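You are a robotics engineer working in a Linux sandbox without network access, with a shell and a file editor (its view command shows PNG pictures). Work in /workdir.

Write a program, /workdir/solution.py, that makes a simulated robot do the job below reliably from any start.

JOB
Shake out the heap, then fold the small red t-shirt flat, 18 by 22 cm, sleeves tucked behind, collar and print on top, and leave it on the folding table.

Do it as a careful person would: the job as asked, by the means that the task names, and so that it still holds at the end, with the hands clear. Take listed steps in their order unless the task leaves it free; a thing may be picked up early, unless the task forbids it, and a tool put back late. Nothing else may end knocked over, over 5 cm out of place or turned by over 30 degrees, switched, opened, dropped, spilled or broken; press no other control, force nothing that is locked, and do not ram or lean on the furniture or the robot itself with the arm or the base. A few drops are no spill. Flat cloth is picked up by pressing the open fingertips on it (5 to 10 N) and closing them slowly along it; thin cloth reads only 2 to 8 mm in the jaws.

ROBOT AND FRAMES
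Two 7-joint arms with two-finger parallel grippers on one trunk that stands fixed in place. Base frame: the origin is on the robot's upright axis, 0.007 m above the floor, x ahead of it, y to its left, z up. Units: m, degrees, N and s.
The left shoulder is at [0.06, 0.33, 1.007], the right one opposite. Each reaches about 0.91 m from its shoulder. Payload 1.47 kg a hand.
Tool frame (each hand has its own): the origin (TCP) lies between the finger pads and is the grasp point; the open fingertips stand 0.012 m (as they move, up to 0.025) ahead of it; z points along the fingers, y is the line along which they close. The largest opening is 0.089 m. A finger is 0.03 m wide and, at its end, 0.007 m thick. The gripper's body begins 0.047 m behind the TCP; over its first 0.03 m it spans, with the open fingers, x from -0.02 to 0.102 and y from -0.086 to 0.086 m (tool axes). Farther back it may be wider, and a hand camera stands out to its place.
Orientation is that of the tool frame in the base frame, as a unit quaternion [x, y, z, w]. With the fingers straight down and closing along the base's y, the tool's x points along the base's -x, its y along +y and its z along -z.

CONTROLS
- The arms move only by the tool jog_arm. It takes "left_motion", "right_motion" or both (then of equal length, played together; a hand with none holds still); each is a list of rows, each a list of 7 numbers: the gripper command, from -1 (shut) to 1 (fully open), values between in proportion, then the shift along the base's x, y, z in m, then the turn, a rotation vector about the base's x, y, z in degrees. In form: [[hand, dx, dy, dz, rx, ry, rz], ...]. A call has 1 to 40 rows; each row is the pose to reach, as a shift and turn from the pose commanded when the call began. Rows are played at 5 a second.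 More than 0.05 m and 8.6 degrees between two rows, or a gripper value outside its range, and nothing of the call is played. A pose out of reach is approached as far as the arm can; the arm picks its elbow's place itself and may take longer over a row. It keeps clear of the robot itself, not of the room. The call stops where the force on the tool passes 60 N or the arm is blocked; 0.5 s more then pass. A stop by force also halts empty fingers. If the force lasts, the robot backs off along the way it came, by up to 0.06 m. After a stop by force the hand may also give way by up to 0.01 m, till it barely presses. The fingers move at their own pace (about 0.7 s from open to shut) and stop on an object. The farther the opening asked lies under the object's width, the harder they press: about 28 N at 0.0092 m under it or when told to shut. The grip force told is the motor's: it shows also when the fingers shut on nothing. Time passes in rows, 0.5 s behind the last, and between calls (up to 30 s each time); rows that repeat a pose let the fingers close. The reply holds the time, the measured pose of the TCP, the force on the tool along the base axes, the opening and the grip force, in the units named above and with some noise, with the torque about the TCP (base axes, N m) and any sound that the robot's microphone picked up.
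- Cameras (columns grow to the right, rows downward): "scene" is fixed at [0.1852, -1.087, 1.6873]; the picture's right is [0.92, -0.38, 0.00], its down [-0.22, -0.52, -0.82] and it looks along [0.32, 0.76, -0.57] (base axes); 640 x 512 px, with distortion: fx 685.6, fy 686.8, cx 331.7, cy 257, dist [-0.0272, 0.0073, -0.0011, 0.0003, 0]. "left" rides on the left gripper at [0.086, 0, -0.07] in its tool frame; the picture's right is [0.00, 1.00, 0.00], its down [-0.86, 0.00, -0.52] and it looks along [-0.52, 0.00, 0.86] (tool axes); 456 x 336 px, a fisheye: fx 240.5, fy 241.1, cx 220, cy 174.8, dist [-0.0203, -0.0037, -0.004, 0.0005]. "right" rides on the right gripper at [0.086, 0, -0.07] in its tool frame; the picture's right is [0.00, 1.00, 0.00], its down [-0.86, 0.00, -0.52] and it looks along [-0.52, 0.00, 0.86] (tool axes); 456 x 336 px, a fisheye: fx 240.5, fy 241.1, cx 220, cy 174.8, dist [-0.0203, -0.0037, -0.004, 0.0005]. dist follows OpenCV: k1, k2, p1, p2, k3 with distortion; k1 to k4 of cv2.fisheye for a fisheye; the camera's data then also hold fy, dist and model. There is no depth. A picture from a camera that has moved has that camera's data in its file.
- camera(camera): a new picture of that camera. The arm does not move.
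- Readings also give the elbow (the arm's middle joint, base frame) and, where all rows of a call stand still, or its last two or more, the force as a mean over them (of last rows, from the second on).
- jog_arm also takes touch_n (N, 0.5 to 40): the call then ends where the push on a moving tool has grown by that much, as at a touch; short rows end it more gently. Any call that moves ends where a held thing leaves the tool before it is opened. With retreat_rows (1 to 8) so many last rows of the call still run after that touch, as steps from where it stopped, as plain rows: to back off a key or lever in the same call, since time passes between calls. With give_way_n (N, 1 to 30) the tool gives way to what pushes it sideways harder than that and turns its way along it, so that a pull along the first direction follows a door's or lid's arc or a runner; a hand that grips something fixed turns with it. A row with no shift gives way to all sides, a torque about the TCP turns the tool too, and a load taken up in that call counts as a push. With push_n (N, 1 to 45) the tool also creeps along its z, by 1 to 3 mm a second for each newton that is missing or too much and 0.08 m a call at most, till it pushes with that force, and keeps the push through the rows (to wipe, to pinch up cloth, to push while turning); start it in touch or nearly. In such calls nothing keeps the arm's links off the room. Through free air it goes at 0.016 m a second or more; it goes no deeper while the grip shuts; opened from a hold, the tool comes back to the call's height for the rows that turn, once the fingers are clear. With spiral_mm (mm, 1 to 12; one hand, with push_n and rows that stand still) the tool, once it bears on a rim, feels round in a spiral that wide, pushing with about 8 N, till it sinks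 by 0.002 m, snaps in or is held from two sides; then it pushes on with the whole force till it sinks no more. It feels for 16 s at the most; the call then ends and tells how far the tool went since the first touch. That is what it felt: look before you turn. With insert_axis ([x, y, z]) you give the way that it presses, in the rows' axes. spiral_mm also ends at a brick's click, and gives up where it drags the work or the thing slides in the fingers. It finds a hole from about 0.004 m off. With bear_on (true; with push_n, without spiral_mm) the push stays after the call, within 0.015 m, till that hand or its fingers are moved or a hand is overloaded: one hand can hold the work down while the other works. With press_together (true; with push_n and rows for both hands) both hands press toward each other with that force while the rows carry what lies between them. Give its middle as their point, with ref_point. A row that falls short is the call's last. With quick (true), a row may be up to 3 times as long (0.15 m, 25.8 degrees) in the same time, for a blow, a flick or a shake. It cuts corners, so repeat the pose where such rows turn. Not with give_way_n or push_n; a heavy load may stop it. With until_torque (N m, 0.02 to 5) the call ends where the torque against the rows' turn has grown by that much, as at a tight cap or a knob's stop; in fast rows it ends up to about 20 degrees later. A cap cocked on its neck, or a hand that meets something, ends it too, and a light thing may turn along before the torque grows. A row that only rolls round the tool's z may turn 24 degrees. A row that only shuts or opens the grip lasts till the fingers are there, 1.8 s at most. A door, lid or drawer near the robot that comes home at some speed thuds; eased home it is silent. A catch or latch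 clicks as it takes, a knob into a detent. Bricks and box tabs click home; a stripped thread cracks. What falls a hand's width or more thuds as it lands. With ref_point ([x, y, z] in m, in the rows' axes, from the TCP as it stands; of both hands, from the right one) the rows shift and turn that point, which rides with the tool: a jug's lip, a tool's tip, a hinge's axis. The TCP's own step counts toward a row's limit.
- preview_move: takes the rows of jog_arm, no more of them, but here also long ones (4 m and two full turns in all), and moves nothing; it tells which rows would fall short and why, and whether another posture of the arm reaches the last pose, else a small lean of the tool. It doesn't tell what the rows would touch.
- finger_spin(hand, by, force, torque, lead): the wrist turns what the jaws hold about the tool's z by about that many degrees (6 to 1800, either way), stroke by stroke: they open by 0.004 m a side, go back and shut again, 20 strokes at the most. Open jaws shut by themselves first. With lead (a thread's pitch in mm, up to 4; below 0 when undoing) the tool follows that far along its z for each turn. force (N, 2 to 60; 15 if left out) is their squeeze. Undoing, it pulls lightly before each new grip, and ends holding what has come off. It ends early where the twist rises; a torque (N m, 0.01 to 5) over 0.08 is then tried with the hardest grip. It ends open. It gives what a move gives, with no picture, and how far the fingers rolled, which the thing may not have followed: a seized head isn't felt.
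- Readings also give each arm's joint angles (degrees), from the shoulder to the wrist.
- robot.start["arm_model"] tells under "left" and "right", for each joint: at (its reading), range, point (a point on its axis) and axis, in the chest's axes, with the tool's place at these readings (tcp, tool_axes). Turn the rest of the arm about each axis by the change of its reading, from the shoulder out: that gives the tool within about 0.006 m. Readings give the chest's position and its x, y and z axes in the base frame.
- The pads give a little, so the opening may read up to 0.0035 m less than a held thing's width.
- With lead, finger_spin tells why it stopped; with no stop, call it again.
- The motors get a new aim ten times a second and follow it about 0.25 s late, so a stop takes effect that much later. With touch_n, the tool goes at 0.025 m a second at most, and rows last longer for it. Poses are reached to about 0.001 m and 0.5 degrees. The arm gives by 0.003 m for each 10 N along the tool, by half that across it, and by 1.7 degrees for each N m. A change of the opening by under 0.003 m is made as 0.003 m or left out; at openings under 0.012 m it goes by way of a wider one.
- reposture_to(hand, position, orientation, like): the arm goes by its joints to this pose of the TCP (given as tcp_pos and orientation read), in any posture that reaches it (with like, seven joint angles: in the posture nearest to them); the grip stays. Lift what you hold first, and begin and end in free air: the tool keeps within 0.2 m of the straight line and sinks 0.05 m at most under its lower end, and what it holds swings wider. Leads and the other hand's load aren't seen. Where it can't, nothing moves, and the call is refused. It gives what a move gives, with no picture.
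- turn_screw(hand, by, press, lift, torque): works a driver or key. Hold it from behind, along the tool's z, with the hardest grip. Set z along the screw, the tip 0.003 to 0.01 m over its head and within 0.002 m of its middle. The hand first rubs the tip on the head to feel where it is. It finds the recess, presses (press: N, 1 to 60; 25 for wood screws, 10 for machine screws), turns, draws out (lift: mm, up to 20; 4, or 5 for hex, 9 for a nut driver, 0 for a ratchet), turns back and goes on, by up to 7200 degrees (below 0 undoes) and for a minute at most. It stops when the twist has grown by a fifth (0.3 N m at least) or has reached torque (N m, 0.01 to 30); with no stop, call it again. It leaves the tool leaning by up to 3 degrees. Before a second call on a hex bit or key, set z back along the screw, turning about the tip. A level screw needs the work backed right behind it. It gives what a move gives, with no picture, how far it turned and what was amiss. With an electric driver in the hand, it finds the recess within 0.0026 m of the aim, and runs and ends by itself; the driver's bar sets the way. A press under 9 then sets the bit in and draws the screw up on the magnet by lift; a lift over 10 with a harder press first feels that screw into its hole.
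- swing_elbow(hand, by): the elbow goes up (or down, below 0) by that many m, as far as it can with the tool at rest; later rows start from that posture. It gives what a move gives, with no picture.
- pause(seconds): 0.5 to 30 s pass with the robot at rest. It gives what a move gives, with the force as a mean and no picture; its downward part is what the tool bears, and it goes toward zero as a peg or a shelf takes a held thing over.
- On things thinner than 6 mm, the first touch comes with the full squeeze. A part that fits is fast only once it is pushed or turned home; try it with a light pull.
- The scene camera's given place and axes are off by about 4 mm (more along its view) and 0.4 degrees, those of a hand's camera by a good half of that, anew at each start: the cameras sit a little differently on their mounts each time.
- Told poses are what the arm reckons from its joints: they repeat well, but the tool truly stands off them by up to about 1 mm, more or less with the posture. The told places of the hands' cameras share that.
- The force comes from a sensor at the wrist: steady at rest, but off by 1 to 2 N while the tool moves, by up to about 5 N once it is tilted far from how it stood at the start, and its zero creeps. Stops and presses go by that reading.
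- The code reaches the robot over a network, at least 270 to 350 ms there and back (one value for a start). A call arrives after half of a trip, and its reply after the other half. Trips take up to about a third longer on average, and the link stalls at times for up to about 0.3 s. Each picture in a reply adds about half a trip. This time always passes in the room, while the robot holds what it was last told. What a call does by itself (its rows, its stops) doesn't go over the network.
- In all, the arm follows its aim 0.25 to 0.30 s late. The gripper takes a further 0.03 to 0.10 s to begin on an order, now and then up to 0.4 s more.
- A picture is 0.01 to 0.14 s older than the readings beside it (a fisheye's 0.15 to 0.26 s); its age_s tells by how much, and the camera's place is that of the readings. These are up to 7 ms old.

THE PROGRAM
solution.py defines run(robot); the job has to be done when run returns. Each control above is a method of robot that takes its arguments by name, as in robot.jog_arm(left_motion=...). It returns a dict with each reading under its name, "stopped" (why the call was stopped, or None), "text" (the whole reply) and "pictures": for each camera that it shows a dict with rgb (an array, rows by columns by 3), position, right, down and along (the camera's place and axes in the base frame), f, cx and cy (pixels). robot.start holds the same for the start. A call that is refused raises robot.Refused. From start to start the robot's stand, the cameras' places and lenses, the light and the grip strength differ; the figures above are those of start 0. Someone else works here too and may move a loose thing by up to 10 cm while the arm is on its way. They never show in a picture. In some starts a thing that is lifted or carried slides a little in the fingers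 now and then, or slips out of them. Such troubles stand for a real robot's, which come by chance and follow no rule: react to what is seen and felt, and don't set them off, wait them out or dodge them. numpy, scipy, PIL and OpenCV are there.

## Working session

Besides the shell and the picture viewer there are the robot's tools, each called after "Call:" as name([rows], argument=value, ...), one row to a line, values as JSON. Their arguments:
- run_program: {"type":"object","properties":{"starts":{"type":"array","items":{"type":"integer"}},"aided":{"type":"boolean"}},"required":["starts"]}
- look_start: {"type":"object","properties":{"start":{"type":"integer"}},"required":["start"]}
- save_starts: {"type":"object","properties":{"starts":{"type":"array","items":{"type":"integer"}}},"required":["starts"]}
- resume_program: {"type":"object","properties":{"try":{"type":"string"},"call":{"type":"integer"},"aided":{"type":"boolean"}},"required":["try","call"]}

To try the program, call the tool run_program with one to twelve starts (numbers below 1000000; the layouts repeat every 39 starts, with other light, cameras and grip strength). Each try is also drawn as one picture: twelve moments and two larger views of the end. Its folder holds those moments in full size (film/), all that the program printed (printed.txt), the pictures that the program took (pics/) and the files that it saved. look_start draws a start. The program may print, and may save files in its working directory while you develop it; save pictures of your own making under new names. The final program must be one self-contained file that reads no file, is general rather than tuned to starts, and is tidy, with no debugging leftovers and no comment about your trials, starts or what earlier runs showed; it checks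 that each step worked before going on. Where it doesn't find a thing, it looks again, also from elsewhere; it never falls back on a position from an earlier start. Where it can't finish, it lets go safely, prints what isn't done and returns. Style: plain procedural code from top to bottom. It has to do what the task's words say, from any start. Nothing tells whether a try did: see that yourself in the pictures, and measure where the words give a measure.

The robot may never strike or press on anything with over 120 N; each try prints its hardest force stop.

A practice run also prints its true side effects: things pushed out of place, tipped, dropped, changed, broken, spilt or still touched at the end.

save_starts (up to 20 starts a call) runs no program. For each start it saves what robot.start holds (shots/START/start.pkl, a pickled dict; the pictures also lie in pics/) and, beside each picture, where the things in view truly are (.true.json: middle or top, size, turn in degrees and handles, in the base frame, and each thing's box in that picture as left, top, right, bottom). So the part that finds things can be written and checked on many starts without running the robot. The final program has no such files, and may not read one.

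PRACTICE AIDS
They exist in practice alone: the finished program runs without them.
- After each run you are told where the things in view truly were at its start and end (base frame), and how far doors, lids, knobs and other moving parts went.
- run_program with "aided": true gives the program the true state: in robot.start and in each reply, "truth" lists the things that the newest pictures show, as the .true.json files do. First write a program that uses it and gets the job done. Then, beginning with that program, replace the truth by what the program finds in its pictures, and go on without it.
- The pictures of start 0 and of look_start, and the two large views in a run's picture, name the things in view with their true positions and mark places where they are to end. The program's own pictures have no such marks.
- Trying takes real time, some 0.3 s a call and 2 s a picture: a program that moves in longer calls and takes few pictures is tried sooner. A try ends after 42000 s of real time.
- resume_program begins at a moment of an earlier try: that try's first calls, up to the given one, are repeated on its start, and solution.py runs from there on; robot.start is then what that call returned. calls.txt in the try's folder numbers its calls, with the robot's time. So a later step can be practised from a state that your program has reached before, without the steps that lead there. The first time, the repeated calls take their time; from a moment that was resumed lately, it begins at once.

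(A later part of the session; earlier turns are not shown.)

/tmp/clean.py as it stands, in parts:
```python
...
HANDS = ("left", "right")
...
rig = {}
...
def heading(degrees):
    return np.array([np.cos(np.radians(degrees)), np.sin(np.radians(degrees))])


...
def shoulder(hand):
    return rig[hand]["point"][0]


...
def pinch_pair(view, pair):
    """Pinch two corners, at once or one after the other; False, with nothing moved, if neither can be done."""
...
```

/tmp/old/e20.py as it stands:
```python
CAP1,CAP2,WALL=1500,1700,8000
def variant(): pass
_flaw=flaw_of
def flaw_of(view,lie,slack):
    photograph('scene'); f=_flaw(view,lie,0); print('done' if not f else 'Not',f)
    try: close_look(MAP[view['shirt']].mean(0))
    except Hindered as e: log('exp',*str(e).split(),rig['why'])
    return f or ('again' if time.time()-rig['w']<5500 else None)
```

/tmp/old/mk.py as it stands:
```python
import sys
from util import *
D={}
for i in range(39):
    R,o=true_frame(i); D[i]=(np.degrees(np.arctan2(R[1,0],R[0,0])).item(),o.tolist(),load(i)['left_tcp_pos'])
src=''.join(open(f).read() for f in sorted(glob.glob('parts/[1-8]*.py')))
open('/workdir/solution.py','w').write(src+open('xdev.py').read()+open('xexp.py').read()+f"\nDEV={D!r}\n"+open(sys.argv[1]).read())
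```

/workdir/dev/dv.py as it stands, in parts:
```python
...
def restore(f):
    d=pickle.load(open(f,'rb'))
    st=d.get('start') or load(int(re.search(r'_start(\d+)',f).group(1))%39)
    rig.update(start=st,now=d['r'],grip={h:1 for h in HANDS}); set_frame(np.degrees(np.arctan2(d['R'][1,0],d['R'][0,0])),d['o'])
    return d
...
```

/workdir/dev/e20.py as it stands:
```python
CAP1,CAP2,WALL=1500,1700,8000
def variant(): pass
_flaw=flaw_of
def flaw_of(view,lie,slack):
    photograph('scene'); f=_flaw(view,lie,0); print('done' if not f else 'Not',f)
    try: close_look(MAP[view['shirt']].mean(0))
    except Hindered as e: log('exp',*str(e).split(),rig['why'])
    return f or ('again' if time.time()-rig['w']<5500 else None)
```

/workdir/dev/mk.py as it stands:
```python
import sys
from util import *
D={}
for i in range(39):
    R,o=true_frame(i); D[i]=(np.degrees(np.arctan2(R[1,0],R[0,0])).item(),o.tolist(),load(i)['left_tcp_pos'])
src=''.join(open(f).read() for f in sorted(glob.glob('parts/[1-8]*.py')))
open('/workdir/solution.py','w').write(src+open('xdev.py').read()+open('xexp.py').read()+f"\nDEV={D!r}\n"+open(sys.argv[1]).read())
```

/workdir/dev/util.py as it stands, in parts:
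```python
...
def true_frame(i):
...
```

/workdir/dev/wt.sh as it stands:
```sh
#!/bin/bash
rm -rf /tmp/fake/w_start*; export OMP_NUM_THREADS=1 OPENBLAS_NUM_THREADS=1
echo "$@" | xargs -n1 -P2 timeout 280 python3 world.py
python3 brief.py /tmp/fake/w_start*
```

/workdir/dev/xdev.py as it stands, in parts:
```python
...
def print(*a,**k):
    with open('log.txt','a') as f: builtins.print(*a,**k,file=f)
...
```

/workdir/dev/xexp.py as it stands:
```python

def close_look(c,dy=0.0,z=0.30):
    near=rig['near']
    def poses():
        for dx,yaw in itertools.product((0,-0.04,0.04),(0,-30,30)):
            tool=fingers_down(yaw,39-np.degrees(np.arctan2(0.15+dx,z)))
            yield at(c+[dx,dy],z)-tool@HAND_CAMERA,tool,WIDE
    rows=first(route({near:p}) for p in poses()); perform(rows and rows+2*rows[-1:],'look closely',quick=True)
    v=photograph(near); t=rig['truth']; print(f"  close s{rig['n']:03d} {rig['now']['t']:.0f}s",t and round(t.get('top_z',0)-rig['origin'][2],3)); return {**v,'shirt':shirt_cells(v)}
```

```bash
cd /workdir/dev; cat world.py; cat sq3.py
```

```text
"""fake robot with an origami shirt, for logic + kinematics tests"""
from fake import *
from matplotlib_free import inside
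from scipy import ndimage
HALF=np.array([(0,-0.42),(0.155,-0.42),(0.152,-0.173),(0.196,-0.187),(0.246,-0.105),(0.15,-0.042),(0.048,0),(0.028,-0.014),(0,-0.017)])
POLY=np.vstack([HALF,HALF[-2:0:-1]*[-1,1]])
G=np.stack(np.meshgrid(np.arange(-.25,.25,.002),np.arange(-.43,.01,.002)),-1).reshape(-1,2); G=G[inside(POLY,G)]
def un(v): return v/np.linalg.norm(v)
def ac(v): return np.array([-v[1],v[0]])
class World(Fake):
    def __init__(s,i,seed=0):
        super().__init__(i); s.R,s.o=true_frame(i); s.rng=np.random.default_rng(seed+i); s.held={}; s.high=False; s.rays={}
        s.U=G*s.rng.uniform(.97,1.03); s.X=s.U.copy(); s.up=np.ones(len(G),bool); s.lay=np.zeros(len(G))
        for k in range(4):
            a=s.rng.uniform(0,7); s.fold(s.X.mean(0)+0.03*np.array([np.cos(a),np.sin(a)]),np.array([np.cos(a),np.sin(a)]))
        s.X+=[-0.19-s.X[:,0].min(),0.0-s.X[:,1].mean()]
    def flat(s,c,ang,up):
        d=np.array([np.cos(ang),np.sin(ang)]); s.X=c+np.outer(s.U[:,1]+0.21,d)-np.outer(s.U[:,0],ac(d))*(1 if up else -1); s.up[:]=up; s.lay[:]=0
    def fold(s,p,n,top=True):
        d=(s.X-p)@n; m=d>0; s.X[m]-=2*np.outer(d[m],n); s.up[m]^=True; s.lay[m]=(2*s.lay.max()+1 if top else 2*s.lay.min()-1)-s.lay[m]
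    def tcp(s,h): return (np.array(s.r[h+'_tcp_pos'])-s.o)@s.R
    def jog_arm(s,**k):
        if 'touch_n' in k and len(s.held)==2 and s.tcp('left')[2]>0.2:
            g=np.linalg.norm(s.U[s.held['left']]-s.U[s.held['right']])
            n=1+sum(np.linalg.norm(np.array(s.r['left_tcp_pos'])+a[1:4]-s.r['right_tcp_pos']-b[1:4])<g for a,b in zip(k['left_motion'],k['right_motion'])); cut=n<len(k['left_motion'])
            k['left_motion']=k['left_motion'][:n];k['right_motion']=k['right_motion'][:n]; r=super().jog_arm(**k)
            if cut: r['stopped']='as was asked'
            return r
        before={h:s.tcp(h) for h in('left','right')}
        r=super().jog_arm(**k)
        for h in('left','right'):
            if h+'_motion' in k and k[h+'_motion'][-1][0]<-0.99 and h not in s.held:
                d=np.linalg.norm(s.X-s.tcp(h)[:2],axis=1); s.held[h]=np.argmin(np.maximum(d,0.004)-1e-6*s.lay)
        if getattr(s,'laid',0) and len(s.held)==2 and r['left_gripper_width']<0.01: s.X+=(s.tcp('left')-before['left'])[:2]
        s.high|=any(s.tcp(h)[2]>0.3 for h in s.held)
        if len(s.held)==2 and s.tcp('left')[2]<0.1<before['left'][2]: s.dir=before['left'][:2]+np.array(k['left_motion'][-5][1:4])@s.R[:,:2]-s.tcp('left')[:2]
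        opened=[h for h in s.held if r[h+'_gripper_width']>0.01]
        if not opened: s.top=max(r_[3] for h in('left','right') for r_ in k.get(h+'_motion',[]))
        if len(opened)==1<len(s.held): del s.held[opened[0]]; opened=[]
        if s.held and (opened or (s.high and all(s.tcp(h)[2]<0.1 for h in s.held))):
            P=[(before[h] if opened else s.tcp(h))[:2] for h in s.held]; tw=np.sign(before[list(s.held)[0]][1]-P[0][1]+1e-9); I=list(s.held.values()); U=s.U-s.U[I[0]]
            if not s.high:
                p=s.X[I].mean(0); q=np.mean(P,0)
                if getattr(s,'laid',0): pass
                elif len(I)==2 and s.top<0.03:
                    a=np.angle(complex(*(P[1]-P[0]))/complex(*(s.X[I[1]]-s.X[I[0]]))); s.X=q+(s.X-p)@Rz(a)[:2,:2].T
                elif np.linalg.norm(q-p)<0.012: pass
                elif (q-p)@(p-s.X.mean(0))>0: s.X+=q-p
                else: s.fold((p+q)/2,un(p-q))
            elif len(I)==2:
                e=un(U[I[1]]); E=un(P[1]-P[0]); sg=np.sign(U.mean(0)@ac(e)); SG=np.sign(ac(E)@s.dir)
                s.X=P[0]+np.outer(U@e,E)+np.outer(U@ac(e),ac(E))*sg*SG; s.up[:]=sg*SG>0; s.lay[:]=0; s.fold(P[0]-0.022*SG*ac(E),-SG*ac(E),s.rng.random()<.5)
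            else:
                e=un(U.mean(0)); s.X=P[0]+tw*(np.outer(U@e,[0,1])+np.outer(U@ac(e),[-1,0])); s.up[:]=True; s.lay[:]=0
                for n in([1,-.25*tw],[-1,-.25*tw])*3: s.fold(P[0]-[0,0.06*tw],un(np.array(n)),s.rng.random()<.5)
            s.laid=not opened; s.held={} if opened else s.held; s.high=False
        return r
    def camera(s,camera):
        p=dict(s.start['pictures'][camera])
        if camera not in s.rays:
            H,W=p['rgb'].shape[:2]; s.rays[camera]=ray({**p,'right':[1,0,0],'down':[0,1,0],'along':[0,0,1]},np.stack(np.meshgrid(np.arange(W),np.arange(H)),-1)).reshape(H,W,3)
        if camera!='scene':
            M=Rot.from_quat(s.r[camera+'_orientation']).as_matrix(); p.update(position=s.r[camera+'_tcp_pos']+M@[0.086,0,-0.07],right=M[:,1],down=M@un(np.array([-.86,0,-.52])),along=M@un(np.array([-.52,0,.86])))
        D=s.rays[camera]@np.array([p['right'],p['down'],p['along']])@s.R; e=(p['position']-s.o)@s.R; Q=e[:2]+D[...,:2]*(-e[2]/np.minimum(D[...,2:],-1e-3))
        col=np.tile(np.array([150,40,45],np.uint8),(len(G),1)); u,v=np.abs(G[:,0]),-G[:,1]
        col[s.up&(u<.044)&((abs(v-.09)<.014)|(abs(v-.175)<.014))]=(215,215,205); col[s.up&(u<.066)&(abs(v-.138)<.011)]=(200,170,30)
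        im=np.full((600,700,3),180,np.uint8); o=np.argsort(s.lay,kind='stable'); ij=((s.X[o]+[.5,.7])/.002)
        J=(ij[:,None]+[(.25,.25),(.75,.25),(.25,.75),(.75,.75)]).astype(int).reshape(-1,2); im[J[:,0],J[:,1]]=np.repeat(col[o],4,0)
        p['rgb']=cv2.remap(im,((Q[...,1]+.7)/.002).astype('f4'),((Q[...,0]+.5)/.002).astype('f4'),1,borderValue=(180,180,180))
        K=[np.argmin(np.linalg.norm(G-q,axis=1)) for q in((-.155,-.42),(.155,-.42),(.246,-.105),(-.246,-.105),(0,0))]; B=np.c_[s.X[K],np.zeros(5)]@s.R.T+s.o
        return {'text':'','pictures':{camera:p},'truth':[dict(name='shirt',own_corners=B[:4],neck=B[4],lies_open=round((im[...,0]!=180).sum()/len(G)*0.9,2))]}
if __name__=='__main__':
    for i in sys.argv[1:]:
        d=f'/tmp/fake/w_start{i}'; os.system(f'rm -rf {d}; mkdir -p {d}'); os.chdir(d)
        sp=importlib.util.spec_from_file_location('sol','/workdir/solution.py');m=importlib.util.module_from_spec(sp);sp.loader.exec_module(m)
        try: m.run(World(int(i)%39,int(i)//39))
        except Exception:
            import traceback; print('start',i,traceback.format_exc()[-500:])
"""fold-stage top views"""
from dv import *
ims=[];lab=[]
for k in sys.argv[3:]:
    r,n=k.split('s'); a,b=r.split('.'); d=f'../runs/0{a}_start{b}'; lo,hi=map(int,n.split('-'))
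    from tops import jogs
    J=jogs(d); fs=[f for f in sorted(glob.glob(d+'/s*_top_*')) if lo<=int(f.split('/')[-1][1:4])<=hi]; T=[pickle.load(open(f,'rb'))['r']['t'] for f in fs]+[0]
    for i,f in enumerate(fs):
        v=view_of(f); im=draw(v,None); c=px(MAP[shirt_cells(v)].mean(0))
        for _,kw,b_ in J:
            if 'push_n' in kw and T[i]<b_['t']<T[i+1]:
                for h in HANDS:
                    if h+'_motion' in kw:
                        M=rig['axes'].T@Rotation.from_quat(b_[h+'_orientation']).as_matrix(); p=to_table(b_[h+'_tcp_pos'])+0.02*M[:,2]; y=M[:,1]*0.018
                        cv2.line(im,px(p-y),px(p+y),(0,200,0),1); cv2.putText(im,f"{h[0]}{b_[h+'_gripper_width']*1000:.1f}",px(p+[0.025,0.02,0]),0,0.4,(255,0,0),1)
        ims.append(cv2.getRectSubPix(im,(270,270),tuple(map(float,c)))); lab.append(b+f.split('/')[-1][:4])
tile(ims,int(sys.argv[1]),int(sys.argv[2]),labels=lab)
```

```bash
cd /workdir/dev; for b in 028 029 030; do for d in ../runs/${b}_start*; do n=${d##*start}; m=$((n%39)); if [ $m = 7 -o $m = 20 -o $m = 29 ]; then echo -n "$b "; python3 brief.py $d | cut -c1-700; fi; done; done
```

```text
028 46 716s |.19 |.19 1s |.32 1s |.4 ?? |.39 |.42 1s |.32 ?? |.43 |.43 1s |.41 ?? |.51 HlTl* |.75 ?l?r |.48 1s |.4 ?? |.4 |.4 1s |.44 ?? |.53 |.54 1s |.45 ?? |.63 HlTl* |.72 ?l?r |.58 1s |.35 ?? |.37 |.37 1s |.46 ?? |.52 CAP
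028 98 668s |.2 |.2 1s |.42 ?? |.52 SrHl* |.53 1s |.44 ?? |.49 |.5 1s |.38 -?? |.77 TlHl* |.84 -TlTr |.71 1s |.43 ?? |.6 HrTr* |.72 HlTl |.83 ?lHr |.7 1s |.4 ?? |.44 |.45 1s |.45 ?? |.76 TrCl* |.67 1s |.45 CAP
029 107 571s |.23 |.23 1s |.4 ?? |.4 |.41 1s |.34 ?? |.44 |.45 1s |.35 ?? |.63 CrHl* |.46 1s |.41 ?? |.76 TlHl* |.86 -?lCr |.62 ClHl |.54 |.54 1s |.33 ?? |.36 ??* |.67 ?lTl |.62 ?rTr |.75 CAP
029 137 568s |.2 |.2 1s |.26 1s |.42 ?? |.41 ??* |.66 ClHl |.67 ?rHl* |.55 ?lTr |.72 |.72 1s |.48 ?? |.5 ??* |.76 ?l?r |.59 HlTl* |.55 ?rTr |.46 HlTl* |.43 1s |.51 TrSl |.81 CAP
029 85 587s |.19 |.19 1s |.33 1s |.39 ?? |.61 ?lTr* |.68 ClHls |.71 ?rHl* |.52 SlTr |.7 1s |.41 ?? |.48 ??* |.83 HrTrs |.63 --?rTl |.55 HrTr* |.6 ?rTl |.34 |.36 1s |.53 TrCl |.47 CAP
030 146 466s |.23 |.23 1s |.33 1s |.39 ?? |.64 ClCr* |.66 1s |.4 ?? |.62 HlTl* |.73 ?l?r |.57 1s |.32 ?? |.43 ??* |.51 1s |.4 ?? |.45 |.45 1s |.41 CAP
030 163 483s |.19 |.19 1s |.32 1s |.4 ?? |.43 ??* |.56 HlTl |.64 ?lTr |.48 ?lTl* |.38 1s |.44 TrTl |.48 1s |.38 ?? |.85 TlTr* |.83 1s |.53 HlTr |.55 ??* |.87 CAP
030 176 486s |.2 |.2 1s |.41 ?? |.56 SrCl* |.76 1s |.43 ?? |.49 ??* |.57 1s |.37 ?? |.58 SlTr* short landing 0.010 |.6 1s |.48 HlTr |.55 HlTl* |.72 ?l?r STOPPED stopped in row 4 (left hand): the held thing left th !<lost hold of the cloth (left room [0.025, 0.185, 0> |.32 ?? |.33 |.35 1s |.49 CAP
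```

```bash
cd /workdir/dev; cat parts/10_motion.py
```

```text
import itertools
import time

import cv2
import numpy as np
from scipy import ndimage
from scipy.spatial import cKDTree
from scipy.spatial.transform import Rotation

HANDS = ("left", "right")
OTHER = {"left": "right", "right": "left"}
SIDE = {"left": 1.0, "right": -1.0}
UP = np.array([0.0, 0.0, 1.0])

# All work is planned in the table's frame: z up from its top, x toward the wall, y to the left.
FRONT, BACK, RIGHT, LEFT = -0.197, 0.40, -0.348, 0.64
FURNITURE = np.array([
    [[FRONT, -1.5, -1.0], [1.0, 1.0, 0.0]],        # table and washer
    [[0.07, 0.205, 0.0], [1.0, 1.0, 0.35]],        # towel warmer
    [[0.055, 0.19, 0.28], [1.0, 1.0, 0.365]],      # its upper edge, which the forearms pass
    [[0.025, 0.23, 0.13], [0.08, 0.26, 0.27]],     # its handle
    [[0.19, -1.5, 0.51], [1.0, 0.06, 1.0]],        # shelf with its load
    [[0.27, -1.5, 0.42], [1.0, 0.0, 0.52]],        # shelf brackets
    [[0.33, 0.06, 0.0], [1.0, 0.25, 0.25]],        # plug and cord
    [[0.40, -1.5, -1.0], [1.0, 1.0, 2.0]],         # back wall
    [[-2.0, 0.645, -1.0], [1.0, 1.0, 2.0]],        # side wall
    [[-0.72, 0.595, 0.05], [-0.15, 0.7, 0.44]],    # towel rail
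])
WRIST_REACH = 0.632
HAND_CAMERA = np.array([0.086, 0.0, -0.07])
SHUT, WIDE = -1.0, 1.0
BRISK = {"step": 0.09, "swing": 20.0}
FASTEST = {"step": 0.149, "swing": 25.5}

rig = {}


# ---------------------------------------------------------------- geometry

def unit(v):
    v = np.asarray(v, float)
    return v / (np.linalg.norm(v, axis=-1, keepdims=True) + 1e-12)


def heading(degrees):
    return np.array([np.cos(np.radians(degrees)), np.sin(np.radians(degrees))])


def bearing(v):
    return np.degrees(np.arctan2(v[1], v[0]))


def wrap(degrees):
    return (degrees + 180) % 360 - 180


def across(v):
    return np.array([-v[1], v[0]])


def at(xy, z):
    return np.array([xy[0], xy[1], z])


def turn(vector):
    """Rotation matrix of a rotation vector in radians."""
    return cv2.Rodrigues(np.asarray(vector, float))[0]


def turn_between(start, end):
    return cv2.Rodrigues(end @ start.T)[0].ravel()


def fingers_down(yaw, tilt=0.0):
    """Tool axes with the camera on the side `yaw` and the fingertips swung that way by `tilt`."""
    return turn(np.radians(yaw) * UP) @ turn([0, -np.radians(tilt), 0]) @ np.diag([1.0, -1.0, -1.0])


def to_table(point):
    return (np.asarray(point, float) - rig["origin"]) @ rig["axes"]


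def set_frame(yaw, origin):
    """Fix the table's frame and express the arm model in it."""
    rig["yaw"], rig["axes"], rig["origin"] = yaw, turn(np.radians(yaw) * UP), np.asarray(origin, float)
    start = rig["start"]
    chest, chest_axes = np.array(start["chest position"]), np.array(start["chest axes"])
    spin = chest_axes @ rig["axes"]
    for hand in HANDS:
        model = start["arm_model"][hand]
        rig[hand] = {
            "at": np.array(model["at"]),
            "range": np.array(model["range"]),
            "point": to_table(chest + np.array(model["point"]) @ chest_axes),
            "axis": unit(np.array(model["axis"]) @ spin),
            "tcp": to_table(chest + np.array(model["tcp"]) @ chest_axes),
            "tool": Rotation.from_matrix((np.array(model["tool_axes"]) @ spin).T).as_matrix(),
        }
    rig["room"] = FURNITURE.copy()
    rig["room"][-1, 0, 1] = max(FURNITURE[-1, 0, 1], shoulder("left")[1] + 0.149)  # the upright arm clears the rail


# ---------------------------------------------------------------- arm model

def shoulder(hand):
    return rig[hand]["point"][0]


def arm_pose(hand, joints):
    """TCP, tool axes, joint points and joint axes at these joint angles."""
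    arm = rig[hand]
    spin, shift = np.eye(3), np.zeros(3)
    points, axes = np.empty((7, 3)), np.empty((7, 3))
    for i, angle in enumerate(np.radians(joints - arm["at"])):
        points[i], axes[i] = spin @ arm["point"][i] + shift, spin @ arm["axis"][i]
        spin = spin @ turn(arm["axis"][i] * angle)
        shift = points[i] - spin @ arm["point"][i]
    return spin @ arm["tcp"] + shift, spin @ arm["tool"], points, axes


def whirl(joints):
    """Grows as the shoulder nears the posture in which it would spin round."""
    return abs(joints[2]) - 1.2 * abs(joints[1])


def follow(hand, joints, point, tool, spare=0):
    """Joint angles after a short step to a pose, or None where the arm can't take it."""
    low, high = rig[hand]["range"].T + np.array([[1], [-1]]) * (2 + 12 * spare)
    low[2], high[2], high[3], low[5] = (-70, 70, 148, 0) if spare else (-85, 85, 158, -10)
    low, high, before = np.minimum(low, joints - 0.5), np.maximum(high, joints + 0.5), joints
    joints = joints * np.resize([0.993, 1], 7)  # the controller lets the rolling joints relax
    for _ in range(14):
        tcp, now, points, axes = arm_pose(hand, joints)
        error = np.concatenate([point - tcp, 0.3 * turn_between(now, tool)])
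        if error @ error < 0.001 ** 2:
            calm = whirl(joints) < max(55 - 10 * spare, whirl(before)) and np.abs(joints - before)[:4].max() < 45
            return joints if calm and np.all((joints > low) & (joints < high)) else None
        jacobian = np.vstack([np.cross(axes, tcp - points).T, 0.3 * axes.T])
        step = np.degrees(jacobian.T @ np.linalg.solve(jacobian @ jacobian.T + 1e-4 * np.eye(6), error))
        joints = joints + step * min(1, 7 / np.abs(step).max())
    return None


def gripper_balls(tcp, tool, grip):
    """Spheres (x, y, z, radius) that enclose a gripper's body, its camera and its fingers."""
    spread = 0.018 * (grip + 1)
    body = np.array([[0, 0, -0.25, 0.05], [0, 0, -0.18, 0.05], [0, 0, -0.115, 0.055], [0, 0.05, -0.07, 0.032],
                     [0, -0.05, -0.07, 0.032], [0.095, 0, -0.08, 0.025], [0, spread, 0, 0.025], [0, -spread, 0, 0.025]])
    centres = tcp + body[:, :3] @ tool.T
    centres[-2:, 2] = centres[-2:, 2].clip(0.06)  # the fingers may touch the table, but nothing else
    return np.column_stack([centres, body[:, 3]])


def arm_balls(hand, joints, grip=SHUT):
    """Spheres that enclose an arm with its gripper."""
    tcp, tool, points, axes = arm_pose(hand, joints)
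    side, root, elbow, wrist = SIDE[hand], points[0], points[3], points[4]
    upper, fore = points[2] - root, side * axes[4]
    centres = [root - 0.11 * UP, root, root - 0.07 * side * axes[1], root + 0.4 * upper - 0.04 * side * axes[1],
               root + 0.7 * upper, elbow, elbow + 0.08 * side * axes[3], wrist + 0.27 * fore + 0.04 * side * axes[3],
               wrist + 0.18 * fore, wrist + 0.09 * fore, wrist, wrist - 0.06 * side * axes[5]]
    radii = [0.06, 0.06, 0.055, 0.07, 0.055, 0.055, 0.05, 0.065, 0.045, 0.055, 0.045, 0.045]
    return np.vstack([np.column_stack([centres, radii]), gripper_balls(tcp, tool, grip)])


def room_gap(balls):
    centres = balls[:, None, :3]
    outside = np.maximum(np.maximum(rig["room"][:, 0] - centres, centres - rig["room"][:, 1]), 0)
    return (np.linalg.norm(outside, axis=2) - balls[:, 3:]).min()


def arms_gap(one, two):
    return (np.linalg.norm(one[:, None, :3] - two[:, :3], axis=2) - one[:, 3:] - two[:, 3]).min()


def wrist_span(hand, point, tool):
    """How far from its shoulder the wrist has to be for this pose."""
    back = shoulder(hand) - point + 0.247 * tool[:, 2]
    along = back @ tool[:, 2]
    return np.hypot(along, np.sqrt(max(back @ back - along ** 2, 0)) - 0.076)


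def leaned(hand, point, tool):
    """The tool axes, swung away from the shoulder just as far as it takes to reach the point."""
    axis = unit(np.cross(point - shoulder(hand), UP))
    for angle in np.radians(np.arange(0, 86, 1.5)):
        swung = turn(axis * angle) @ tool
        if wrist_span(hand, point, swung) <= WRIST_REACH:
            break
    return swung


def outward(hand, point):
    return bearing(point[:2] - shoulder(hand)[:2])


def relaxed(hand, point, yaw=None):
    """Tool axes for carrying cloth: fingers down, swung out when far from the shoulder and in when near."""
    tool = fingers_down(outward(hand, point) if yaw is None else yaw)
    lean = np.interp(wrist_span(hand, point, tool), [0.15, 0.3, 0.42, 0.9], [-30, 0, 0, 70])
    return turn(np.radians(lean) * unit(np.cross(point - shoulder(hand), UP))) @ tool


# ---------------------------------------------------------------- motion

def grip_for(opening):
    return opening / 0.0445 - 1


def note(reply):
    rig["now"] = {**rig["now"], **reply}
    return reply


def tcp_of(hand):
    return to_table(rig["now"][hand + "_tcp_pos"])


def tool_of(hand):
    return rig["axes"].T @ Rotation.from_quat(rig["now"][hand + "_orientation"]).as_matrix()


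def force_of(hand):
    return np.array(rig["now"][hand + "_wrist_force"]) @ rig["axes"]


def posture():
    """Both arms as they stand: the state from which a motion is planned."""
    return {hand: {"point": tcp_of(hand), "tool": tool_of(hand), "grip": rig["grip"][hand],
                   "joints": np.array(rig["now"][hand + "_joint angles"])} for hand in HANDS}


def plan(ways, begin=None, step=0.045, swing=8.0, margin=0.012):
    """Rows along waypoints (point, tool, grip[, least rows]) per hand; None if out of reach or too tight.

    From a state marked "spare", which the arms will only roughly have, wider margins are kept.
    After a failure, rig["at fault"] names the hands that it was due to."""
    state = dict(begin or posture())
    spare = state.get("spare", 0)
    balls = {hand: arm_balls(hand, state[hand]["joints"], state[hand]["grip"]) for hand in HANDS}
    room = {hand: min(margin + 0.006 * spare, room_gap(balls[hand]) - 0.002) for hand in ways}
    between = min(margin + 0.005 * spare, arms_gap(balls["left"], balls["right"]) - 0.002)
    rows = []
    for goals in zip(*ways.values()):
        before, legs, count = dict(state), {}, 1
        for hand, (point, tool, grip, *least) in zip(ways, goals):
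            shift = np.zeros(3) if point is None else point - before[hand]["point"]
            tool = before[hand]["tool"] if tool is None else tool
            if point is not None:
                tool = leaned(hand, point, tool)
            spin = turn_between(before[hand]["tool"], tool)
            legs[hand] = shift, spin, 0.0 if grip is None else grip - before[hand]["grip"]
            count = max(count, np.linalg.norm(shift) / step, np.degrees(np.linalg.norm(spin)) / swing, *least)
        count = int(np.ceil(count))
        for share in np.arange(1, count + 1) / count:
            for hand, (shift, spin, squeeze) in legs.items():
                point, tool = before[hand]["point"] + share * shift, turn(share * spin) @ before[hand]["tool"]
                joints, rig["at fault"] = follow(hand, state[hand]["joints"], point, tool, spare), [hand]
                if joints is None:
                    rig["why"] = hand, "reach", point
                    return None
                grip = before[hand]["grip"] + share * squeeze
                balls[hand] = arm_balls(hand, joints, grip)
                if room_gap(balls[hand]) < room[hand]:
                    rig["why"] = hand, "room", point
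                    return None
                state[hand] = {"point": point, "tool": tool, "joints": joints, "grip": grip}
            if arms_gap(balls["left"], balls["right"]) < between:
                rig["why"] = "arms", point
                rig["at fault"] = HANDS
                return None
            rows.append({**state, "moving": tuple(ways)})
    return rows


def play(rows, **options):
    """Send planned rows, forty a call; the last reply tells whether they were stopped."""
    hands = [hand for hand in HANDS if any(hand in row["moving"] for row in rows)]
    origin = posture()
    for done in range(0, len(rows), 40):
        batch = rows[done:done + 40]
        motions = {hand + "_motion": [
            [float(np.clip(row[hand]["grip"], SHUT, WIDE)),
             *(rig["axes"] @ (row[hand]["point"] - origin[hand]["point"])).tolist(),
             *np.degrees(rig["axes"] @ turn_between(origin[hand]["tool"], row[hand]["tool"])).tolist()]
            for row in batch] for hand in hands}
        reply = note(rig["robot"].jog_arm(**motions, **options))
        origin = batch[-1]
        for hand in hands:
            rig["grip"][hand] = origin[hand]["grip"]
        if reply["stopped"]:
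            break
    return reply


def together(*steps):
    """Waypoints per hand from steps that give one waypoint for each hand."""
    return {hand: [step[hand] for step in steps] for hand in steps[0]}


def chain(stages, begin=None, **pace):
    """Rows of several plans played one after the other; None if one of them fails."""
    rows = []
    for ways in stages:
        more = plan(ways, rows[-1] if rows else begin, **pace)
        if more is None:
            return None
        rows += more
    return rows


def route(goals, begin=None, detours=0):
    """Brisk rows that take empty hands to their goals, at once or by turns: straight, over an arch or by a detour."""
    begin = begin or posture()
    for attempt in range(2 + detours):
        ways = {hand: [goal] for hand, goal in goals.items()}
        for hand in goals if attempt else ():
            middle = at((begin[hand]["point"] + goals[hand][0]) / 2, 0.34)
            if middle[0] > -0.15:
                middle[1] = min(middle[1], 0.0)
            if attempt > 1:
                middle = begin[hand]["point"] + rig["luck"].uniform([-0.25, -0.25, -0.05], [0.1, 0.2, 0.2])
            for either in (OTHER[hand], hand):
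                away = middle[:2] - shoulder(either)[:2]
                middle = at(middle[:2] + unit(away) * max(0.0, 0.3 - np.linalg.norm(away)), max(middle[2], 0.14))
            ways[hand].insert(0, (middle, relaxed(hand, middle), None))
        singly = [{hand: way} for hand, way in ways.items()]
        for stages in [[ways], singly, singly[::-1]][:2 * len(ways) - 1]:
            rows = chain(stages, begin, **BRISK)
            if rows:
                return rows
    return None


def first(options):
    return next(filter(None, options), None)


def plain_posture(hand, point, tool):
    """Joint angles that reach a pose with the arm's rolling joints at ease; None if there are none."""
    joints = np.array([0, 0, 0, 90, 0, 90, 0.0])
    joints[0] = wrap(outward(hand, point) - outward(hand, arm_pose(hand, joints)[0])) * rig[hand]["axis"][0, 2]
    tcp, axes = arm_pose(hand, joints)[:2]
    for share in (0.25, 0.5, 0.75, 1):
        if joints is not None:
            joints = follow(hand, joints, tcp + share * (point - tcp), turn(share * turn_between(axes, tool)) @ axes)
    return joints


def clear_by_joints(hand, goal):
    """Whether the arm keeps off the room and the other arm while its joints turn evenly to these angles."""
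    state = posture()
    other = arm_balls(OTHER[hand], state[OTHER[hand]]["joints"])
    gaps = [min(room_gap(balls), arms_gap(balls, other))
            for balls in (arm_balls(hand, joints, WIDE) for joints in np.linspace(state[hand]["joints"], goal, 20))]
    return min(gaps) > min(0.02, gaps[0] - 0.002)


def unwind(hand, point, tool):
    """Go to a pose by the joints, ending in or near the arm's plain posture; tells whether that could be done."""
    plain, joints = plain_posture(hand, point, tool), posture()[hand]["joints"]
    for share in () if plain is None else (0, 0.3, 0.5):
        goal = follow(hand, plain + share * (joints - plain), point, tool)
        if goal is not None and clear_by_joints(hand, goal):
            pose = {"position": (rig["axes"] @ point + rig["origin"]).tolist(),
                    "orientation": Rotation.from_matrix(rig["axes"] @ tool).as_quat().tolist()}
            try:
                return not note(rig["robot"].reposture_to(hand=hand, like=goal.tolist(), **pose))["stopped"]
            except rig["robot"].Refused:
                break
    return False
```

```bash
cd /workdir/dev; cat sinfo.py | head -30; python3 - <<'E'
from util import *
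import numpy as np
for i in (0,1,3,5,6,7,20,29,2,11,17):
    R,o=true_frame(i); f=lambda p:((np.array(p)-o)@R).round(2)
    print(i,round(np.degrees(np.arctan2(R[1,0],R[0,0]))),f([0.06,0.33,1.007]),f([0.06,-0.33,1.007]))
E
python3 tops.py 9 215 030_start146 030_start163 030_start176
```

```text
"""details of the half folds"""
from dv import *
from tops import jogs
np.set_printoptions(precision=3,suppress=True,linewidth=200)
ims=[];lab=[]
for d in sys.argv[1:]:
    seq=[];J=jogs(d)
    for l in open(d+'/log.txt'):
        if l.startswith('=='): seq.append(l.split())
        if l.strip().startswith('rect'):
            f=glob.glob(f'{d}/{seq[-2][1]}_top_*')[0]; dd=restore(f); t0=dd['r']['t']; t1=float(seq[-1][2][:-1])
            K=[k for k,(a,kw,b) in enumerate(J) if t0<b['t']<t1 and 'push_n' in kw]
            k=K[-1]
            print(d.split('start')[-1],seq[-1][1],'top',seq[-1][-1],l.strip())
            for h in HANDS:
                def st(b): return to_table(b[h+'_tcp_pos']),rig['axes'].T@Rotation.from_quat(b[h+'_orientation']).as_matrix(),b[h+'_gripper_width']*1000
                p0,T0,w0=st(J[k][2]); p1,T1,w1=st(J[k+1][2]); p2,T2,w2=st(J[k+2][2])
                way=unit((p1-p0)[:2]); B=np.array([at(way,0),at(across(way),0),UP])
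                print('  ',h[0],p0,'travel %.3f z1 %.3f'%(np.linalg.norm((p1-p0)[:2]),p1[2]),'w %.1f %.1f'%(w0,w1),'z0',(B@T0[:,2]).round(2),'y0',(B@T0[:,1]).round(2),'z1',(B@T1[:,2]).round(2),'y1',(B@T1[:,1]).round(2),'out',(B@(p2-p1)).round(2))
            n=int(seq[-1][1][1:]); f=glob.glob(f'{d}/s{n+1:03d}_scene*')
            v=view_of(glob.glob(f'{d}/{seq[-1][1]}_top_*')[0]); c=MAP[shirt_cells(v)].mean(0)
            p=restore(f[0])['pic']; u,vv,_=project(p,rig['axes']@at(c,0.01)+rig['origin']); u,vv=int(u),int(vv)
            ims.append(cv2.resize(np.ascontiguousarray(np.pad(p['rgb'],((100,100),(100,100),(0,0)))[vv+25:vv+175,u:u+200,::-1]),None,fx=2,fy=2,interpolation=cv2.INTER_CUBIC)); lab.append(d.split('start')[-1]+seq[-1][1])
tile(ims,4,400,labels=lab)
0 -1 [-0.58  0.44  0.16] [-0.57 -0.22  0.16]
1 -3 [-0.58  0.44  0.16] [-0.54 -0.22  0.16]
3 52 [-0.35  0.26  0.16] [-0.87 -0.14  0.16]
5 40 [-0.4   0.34  0.15] [-0.82 -0.16  0.15]
6 49 [-0.37  0.27  0.15] [-0.87 -0.16  0.15]
7 -39 [-0.81  0.4   0.15] [-0.39 -0.12  0.15]
20 -43 [-0.81  0.39  0.15] [-0.35 -0.09  0.15]
29 -43 [-0.82  0.39  0.16] [-0.37 -0.09  0.16]
2 -49 [-0.91  0.12  0.16] [-0.41 -0.31  0.16]
11 -49 [-0.88  0.04  0.16] [-0.39 -0.39  0.16]
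17 -49 [-0.9   0.05  0.15] [-0.4  -0.39  0.15]
```

View /workdir/pics/a.png

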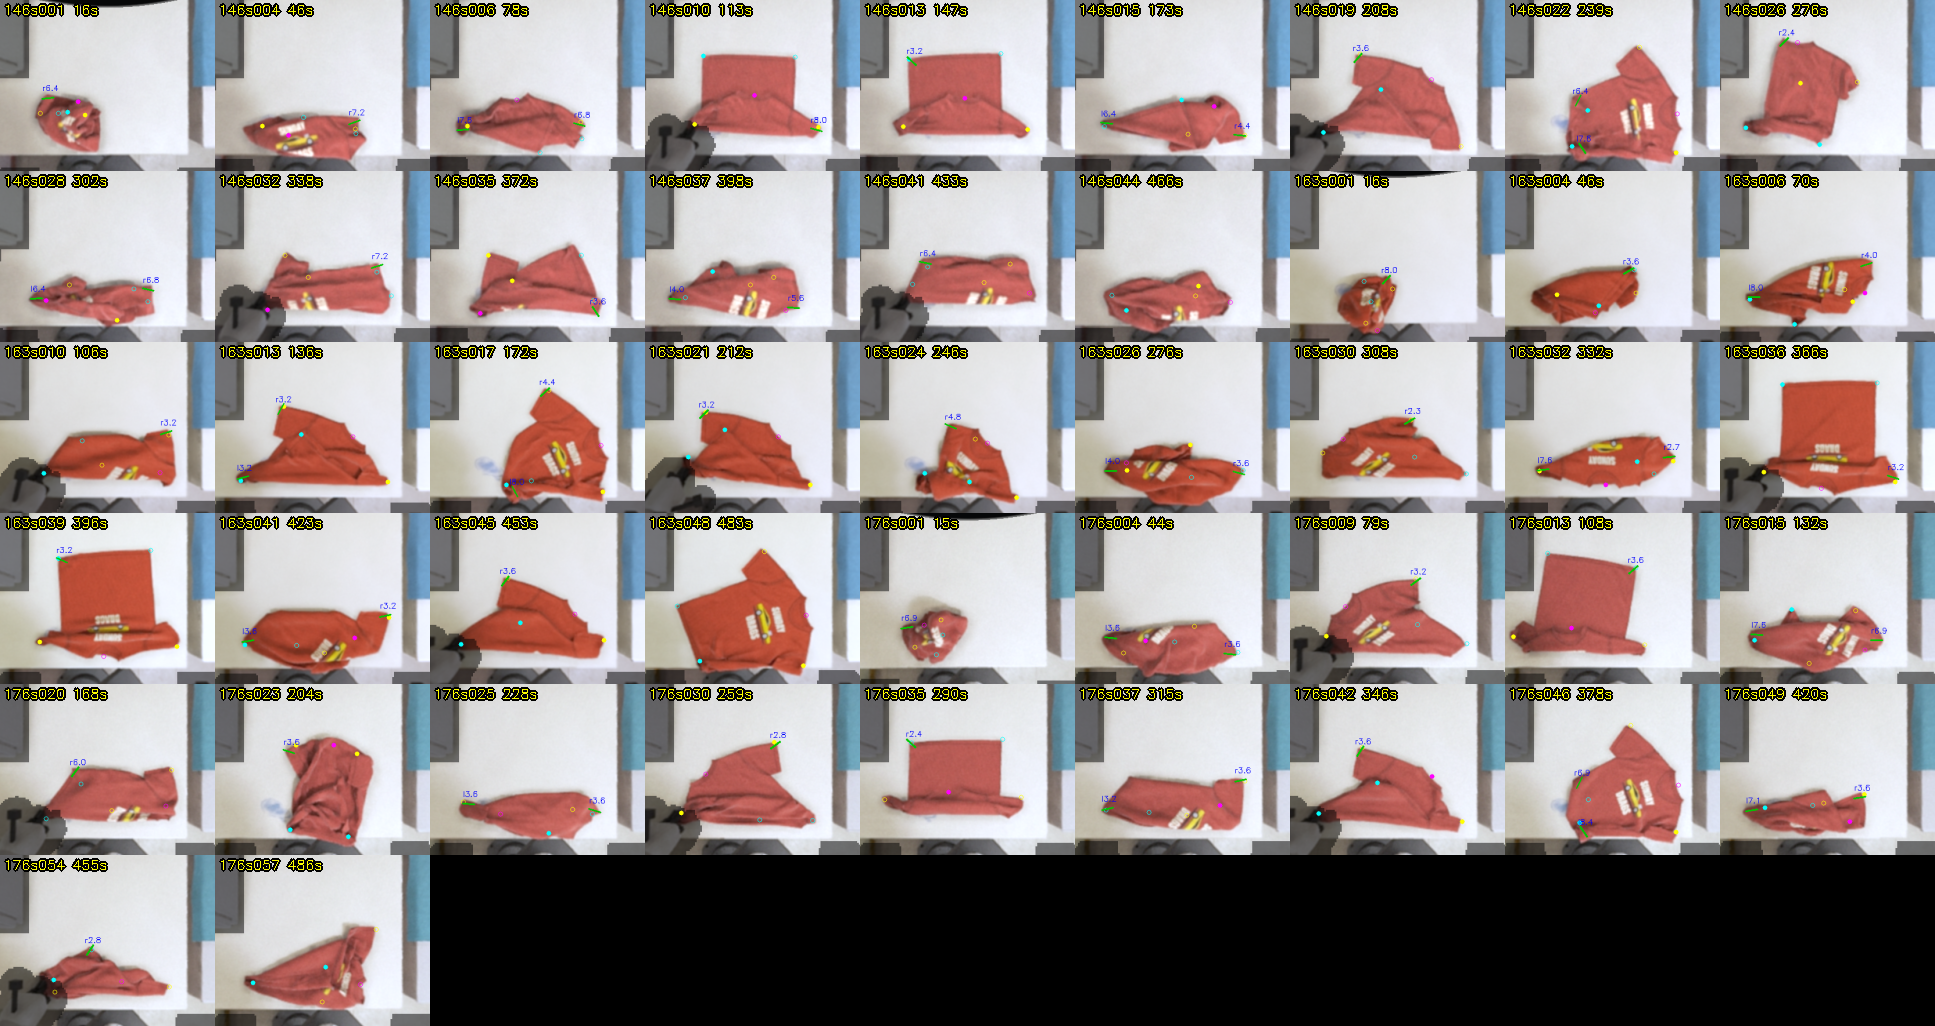

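```bash
cd /workdir/dev; ./wt.sh 5 0 46 59 | cut -c1-600; sed -e 's/8000/9500/; s/5500/6500/' e20.py > e21.py; python3 mk.py e21.py; cp -r parts parts_v12
```

```text
0 222s |.18 1s |.18 1s |.43 ?? |.74 HlTl* |.92 HlHrs |.92 Fr |.71 Fr |.47 . . SW |.47 S.010 |.24 |.24 rect 0.173 0.209 0.957 89.120 0.009 -0.007 done None The shirt is shaken out and folded, and lies on the table wi
5 173s |.16 1s |.46 ?? |.79 HlHr* |.94 Fl |.68 Fl |.47 . . SW |.47 S.010 |.24 |.24 rect 0.173 0.215 0.940 89.320 0.008 -0.003 done None The shirt is shaken out and folded, and lies on the table wi
46 210s |.19 1s |.18 1s |.42 ?? |.71 HlTl* |.89 HlHr |.89 Fr |.69 Fr |.47 . . . . SW |.47 . S.010 |.24 |.24 rect 0.177 0.210 0.935 83.480 0.003 -0.004 done None The shirt is shaken out and folded, and lies on the table wi
59 274s |.22 1s |.42 ?? |.72 TlCr* |.68 PASS HlHrs |.56 |.56 !<lost track of the hem (right reach [-0.127, -0.072> |.56 |.56 1s |.46 HlTr |.75 HlTl* |.94 HlHr |.94 Fr |.71 Fr |.49 . . . . SW |.49 S.010 |.25 |.25 rect 0.178 0.210 0.963 89.560 0.001 0.002 done None The shirt is shaken out and folded, and lies on the table wi
```

```bash
cd /workdir/dev; cat t94.py t95.py | head -60; grep -n -B3 -A10 "pass" /tmp/fake/w_start59/log.txt | cut -c1-200; cat tops.py; cat dv.py
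```

```text
from tops import *
for d in sys.argv[1:]:
    fs=sorted(glob.glob(d+'/s*_top_*')); T=[(x['r']['t'],x['truth'] and x['truth']['lies_open']) for x in (pickle.load(open(f,'rb')) for f in fs)]; restore(fs[-1]); o=[]
    for a,k,b in jogs(d):
        if k.get('quick') and len(k.get('left_motion',[]))==11==len(k.get('right_motion',[])) and k['left_motion'][0][0]==-1 and k['left_motion'][-1][3]<-0.2:
            P={h:to_table(a[h+'_tcp_pos'])+np.array(k[h+'_motion'])[:,1:4]@rig['axes'] for h in HANDS}; x=P['left'][:,0]
            o.append(f"g{100*(P['left'][-1,1]-P['right'][-1,1]):.0f} y{100*P['right'][-1,1]:.0f} b{100*(x[3]-x[0]):.0f} t{100*(x[3]-x[-1]):.0f} {b['t']-a['t']:.1f}s>{next((v for t,v in T if t>b['t']),0)}")
    print(d[8:],' | '.join(o))
from dv import *
exec(open('t93.py').read().split('R.sort()')[0]); R.sort(); ims=[]
for _,f,l in R:
    v=view_of(f); v['shirt']=shirt_cells(v); lie=recognise(v); im=draw(v,None,False)
    if lie['sure'] and not lie['face_up']:
        cv2.polylines(im,[np.array([px(p) for p in placed(lie,CUT)])],True,(0,160,0),1)
        for k,s in enumerate(smoothing_spots(v,lie)): cv2.arrowedLine(im,px(s['point']),px(s['point']+s['path'][-1][0]),(255,0,0) if k else (0,0,0),2)
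    ims.append(crop(im))
tile(ims,9,215,labels=[r[2] for r in R])
34-    -> [43.4, -30.3, 0.6, 123.6, 0.3, 86.7, -0.3] 76.8 None
35-   lie 0.961 True up 172.029 [0.155, -0.091] 1.004 area 0.103
36-   pair 1.398 [0.167, 0.055] [0.126, -0.236] [[0.009, 0.146], [0.009, -0.147]] 
37:   pass [-0.1, 0.246] True
38-   shift [0.002, 0.002] 0.005
39-84s/6 pinch r[0.169, 0.057, 0.041]w3.0
40-   stroke 0.041
41-89s/6 let_go r[-0.11, 0.286, 0.16]w28.0
42-== s012 91s 0.56 -0.857
43-== s013 93s 0.56 -0.857
44-   HINDERED lost track of the hem (right reach [-0.127, -0.072, 0.065])
45-== s014 94s 0.56 -0.857
46-== s015 95s 0.56 -0.857
47-  reposture right [-40.6, -17.2, 20.3, 71.1, 1.9, 114.9, 23.3] [-72. -30.  -1. 124.  -1.  87.   1.] 95.2
"""tops.py cols width run... : top views of runs with the pinch places"""
from dv import *
def jogs(d):
    out=[]
    with open(d+'/jogs.pk','rb') as f:
        try:
            while 1: out.append(pickle.load(f))
        except EOFError: return out
if __name__=='__main__':
  ims=[];lab=[]
  for r in sys.argv[3:]:
    d=r if '/' in r else '../runs/'+r; J=jogs(d); fs=sorted(glob.glob(d+'/s*_top_*')); T=[pickle.load(open(f,'rb'))['r']['t'] for f in fs]+[1e9]
    for k,f in enumerate(fs):
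        if k and T[k]-T[k-1]<7: continue
        v=view_of(f); im=draw(v,None); nxt=[t for t in T if t>T[k]+7][0]
        for a,kw,b in J:
            if 'push_n' in kw and T[k]<b['t']<nxt:
                for h in HANDS:
                    if h+'_motion' in kw:
                        p=to_table(b[h+'_tcp_pos']); y=(rig['axes'].T@Rotation.from_quat(b[h+'_orientation']).as_matrix())[:,1]*0.02
                        cv2.line(im,px(p-y),px(p+y),(0,200,0),2); cv2.putText(im,f"{h[0]}{b[h+'_gripper_width']*1000:.1f}",px(p+[0.025,0.02,0]),0,0.45,(255,0,0),1)
        ims.append(crop(im)); lab.append(r.split('start')[-1]+f.split('/')[-1][:4]+f" {T[k]:.0f}s")
  tile(ims,int(sys.argv[1]),int(sys.argv[2]),labels=lab)
"""dev helpers that load the solution's parts"""
import sys,re
from util import *
import util
from mont import tile
for f in sorted(glob.glob('/workdir/dev/parts/*.py')): exec(compile(open(f).read(),f,'exec'))
def log(*a): pass
def restore(f):
    d=pickle.load(open(f,'rb'))
    st=d.get('start') or load(int(re.search(r'_start(\d+)',f).group(1))%39)
    rig.update(start=st,now=d['r'],grip={h:1 for h in HANDS}); set_frame(np.degrees(np.arctan2(d['R'][1,0],d['R'][0,0])),d['o'])
    return d
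def view_of(f):
    d=restore(f); v=top_view(f.split('_')[-1][:-4],d['pic']); v['truth']=d.get('truth'); v['tag']=d.get('tag'); return v
def px(p): return int(round((MAP_Y[-1]-p[1])/CELL)),int(round((MAP_X[-1]-p[0])/CELL))
def draw(v,mask=None,truth=True):
    im=np.clip(np.exp(v['tone'])*215,0,255)[...,::-1]; im=255*(im/255)**0.8; im[~v['seen']]*=0.5
    im=np.ascontiguousarray(im[::-1,::-1].astype(np.uint8))
    if mask is not None: cv2.drawContours(im,cv2.findContours(np.ascontiguousarray(mask[::-1,::-1]).astype(np.uint8),0,1)[0],-1,(0,255,0),1)
    if truth and v.get('truth'):
        for k,p in enumerate([*v['truth']['own_corners'],v['truth']['neck']]): cv2.circle(im,px(p),4,[(255,255,0),(255,255,0),(0,255,255),(0,255,255),(255,0,255)][k],-1 if p[2]>0.004 else 1)
    return im
def crop(im): return im[40:335,170:540]
if __name__=='__main__':
    ims=[];fs=sys.argv[3:]
    for f in fs:
        v=view_of(f); ims.append(crop(draw(v,shirt_cells(v))))
    tile(ims,int(sys.argv[1]),int(sys.argv[2]),labels=[f.split('start')[-1][:-4] for f in fs])
```

```bash
cd /workdir/dev; cat > t97.py <<'E'
from dv import *
class Got(Exception): pass
def pinch(view,spots,way): raise Got(len(spots))
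for d,n in (('030_start146',13),('030_start163',39),('030_start176',13),('030_start128',6),('030_start117',6)):
    fs=sorted(glob.glob(f'../runs/{d}/s*_top_*')); f=min(fs,key=lambda f:abs(int(f.split('/')[-1][1:4])-n))
    restore(f); rig.update(setbacks=0,luck=np.random.default_rng(0)); rig["near"], rig["far"] = sorted(HANDS, key=lambda hand: np.linalg.norm(shoulder(hand)[:2] - [0, -0.05]))
    print(d,rig['far'],shoulder('left').round(2))
    for px_,py in ((-0.1,0.16),(-0.1,0.22),(-0.1,0.28),(-0.1,0.34),(-0.15,0.22),(-0.15,0.3)):
        o=''
        for a in range(-100,-10,10):
            p=np.array([px_,py]); q=p+0.28*heading(a)
            pair={'left':dict(point=p,opening=0.04,held=False),'right':dict(point=q,opening=0.04,held=False)}
            try: pinch_pair(None,pair); o+='.'
            except Got as g: o+=str(g)
        print('  ',px_,py,o)
E
python3 t97.py; python3 tops.py 6 300 /tmp/fake/w_start59
```

```text
030_start146 left [-0.82  0.39  0.16]Traceback (most recent call last):
  File "/workdir/dev/t97.py", line 13, in <module>
    try: pinch_pair(None,pair); o+='.'
         ~~~~~~~~~~^^^^^^^^^^^
  File "/workdir/dev/parts/40_shaking.py", line 317, in pinch_pair
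    pinch(view, {near: pair[near]}, way)
    ~~~~~^^^^^^^^^^^^^^^^^^^^^^^^^^^^^^^
  File "/workdir/dev/parts/30_handling.py", line 232, in pinch
    come_down(view, spots, way)
    ~~~~~~~~~^^^^^^^^^^^^^^^^^^
  File "/workdir/dev/parts/30_handling.py", line 218, in come_down
    perform(rows + 2 * rows[-1:], "reach the shirt", quick=True)
    ~~~~~~~^^^^^^^^^^^^^^^^^^^^^^^^^^^^^^^^^^^^^^^^^^^^^^^^^^^^^
  File "/workdir/dev/parts/30_handling.py", line 19, in perform
    if play(rows, **options)["stopped"] and "touch_n" not in options:
       ~~~~^^^^^^^^^^^^^^^^^
  File "/workdir/dev/parts/10_motion.py", line 287, in play
    reply = note(rig["robot"].jog_arm(**motions, **options))
                 ~~~^^^^^^^^^
KeyError: 'robot'
```

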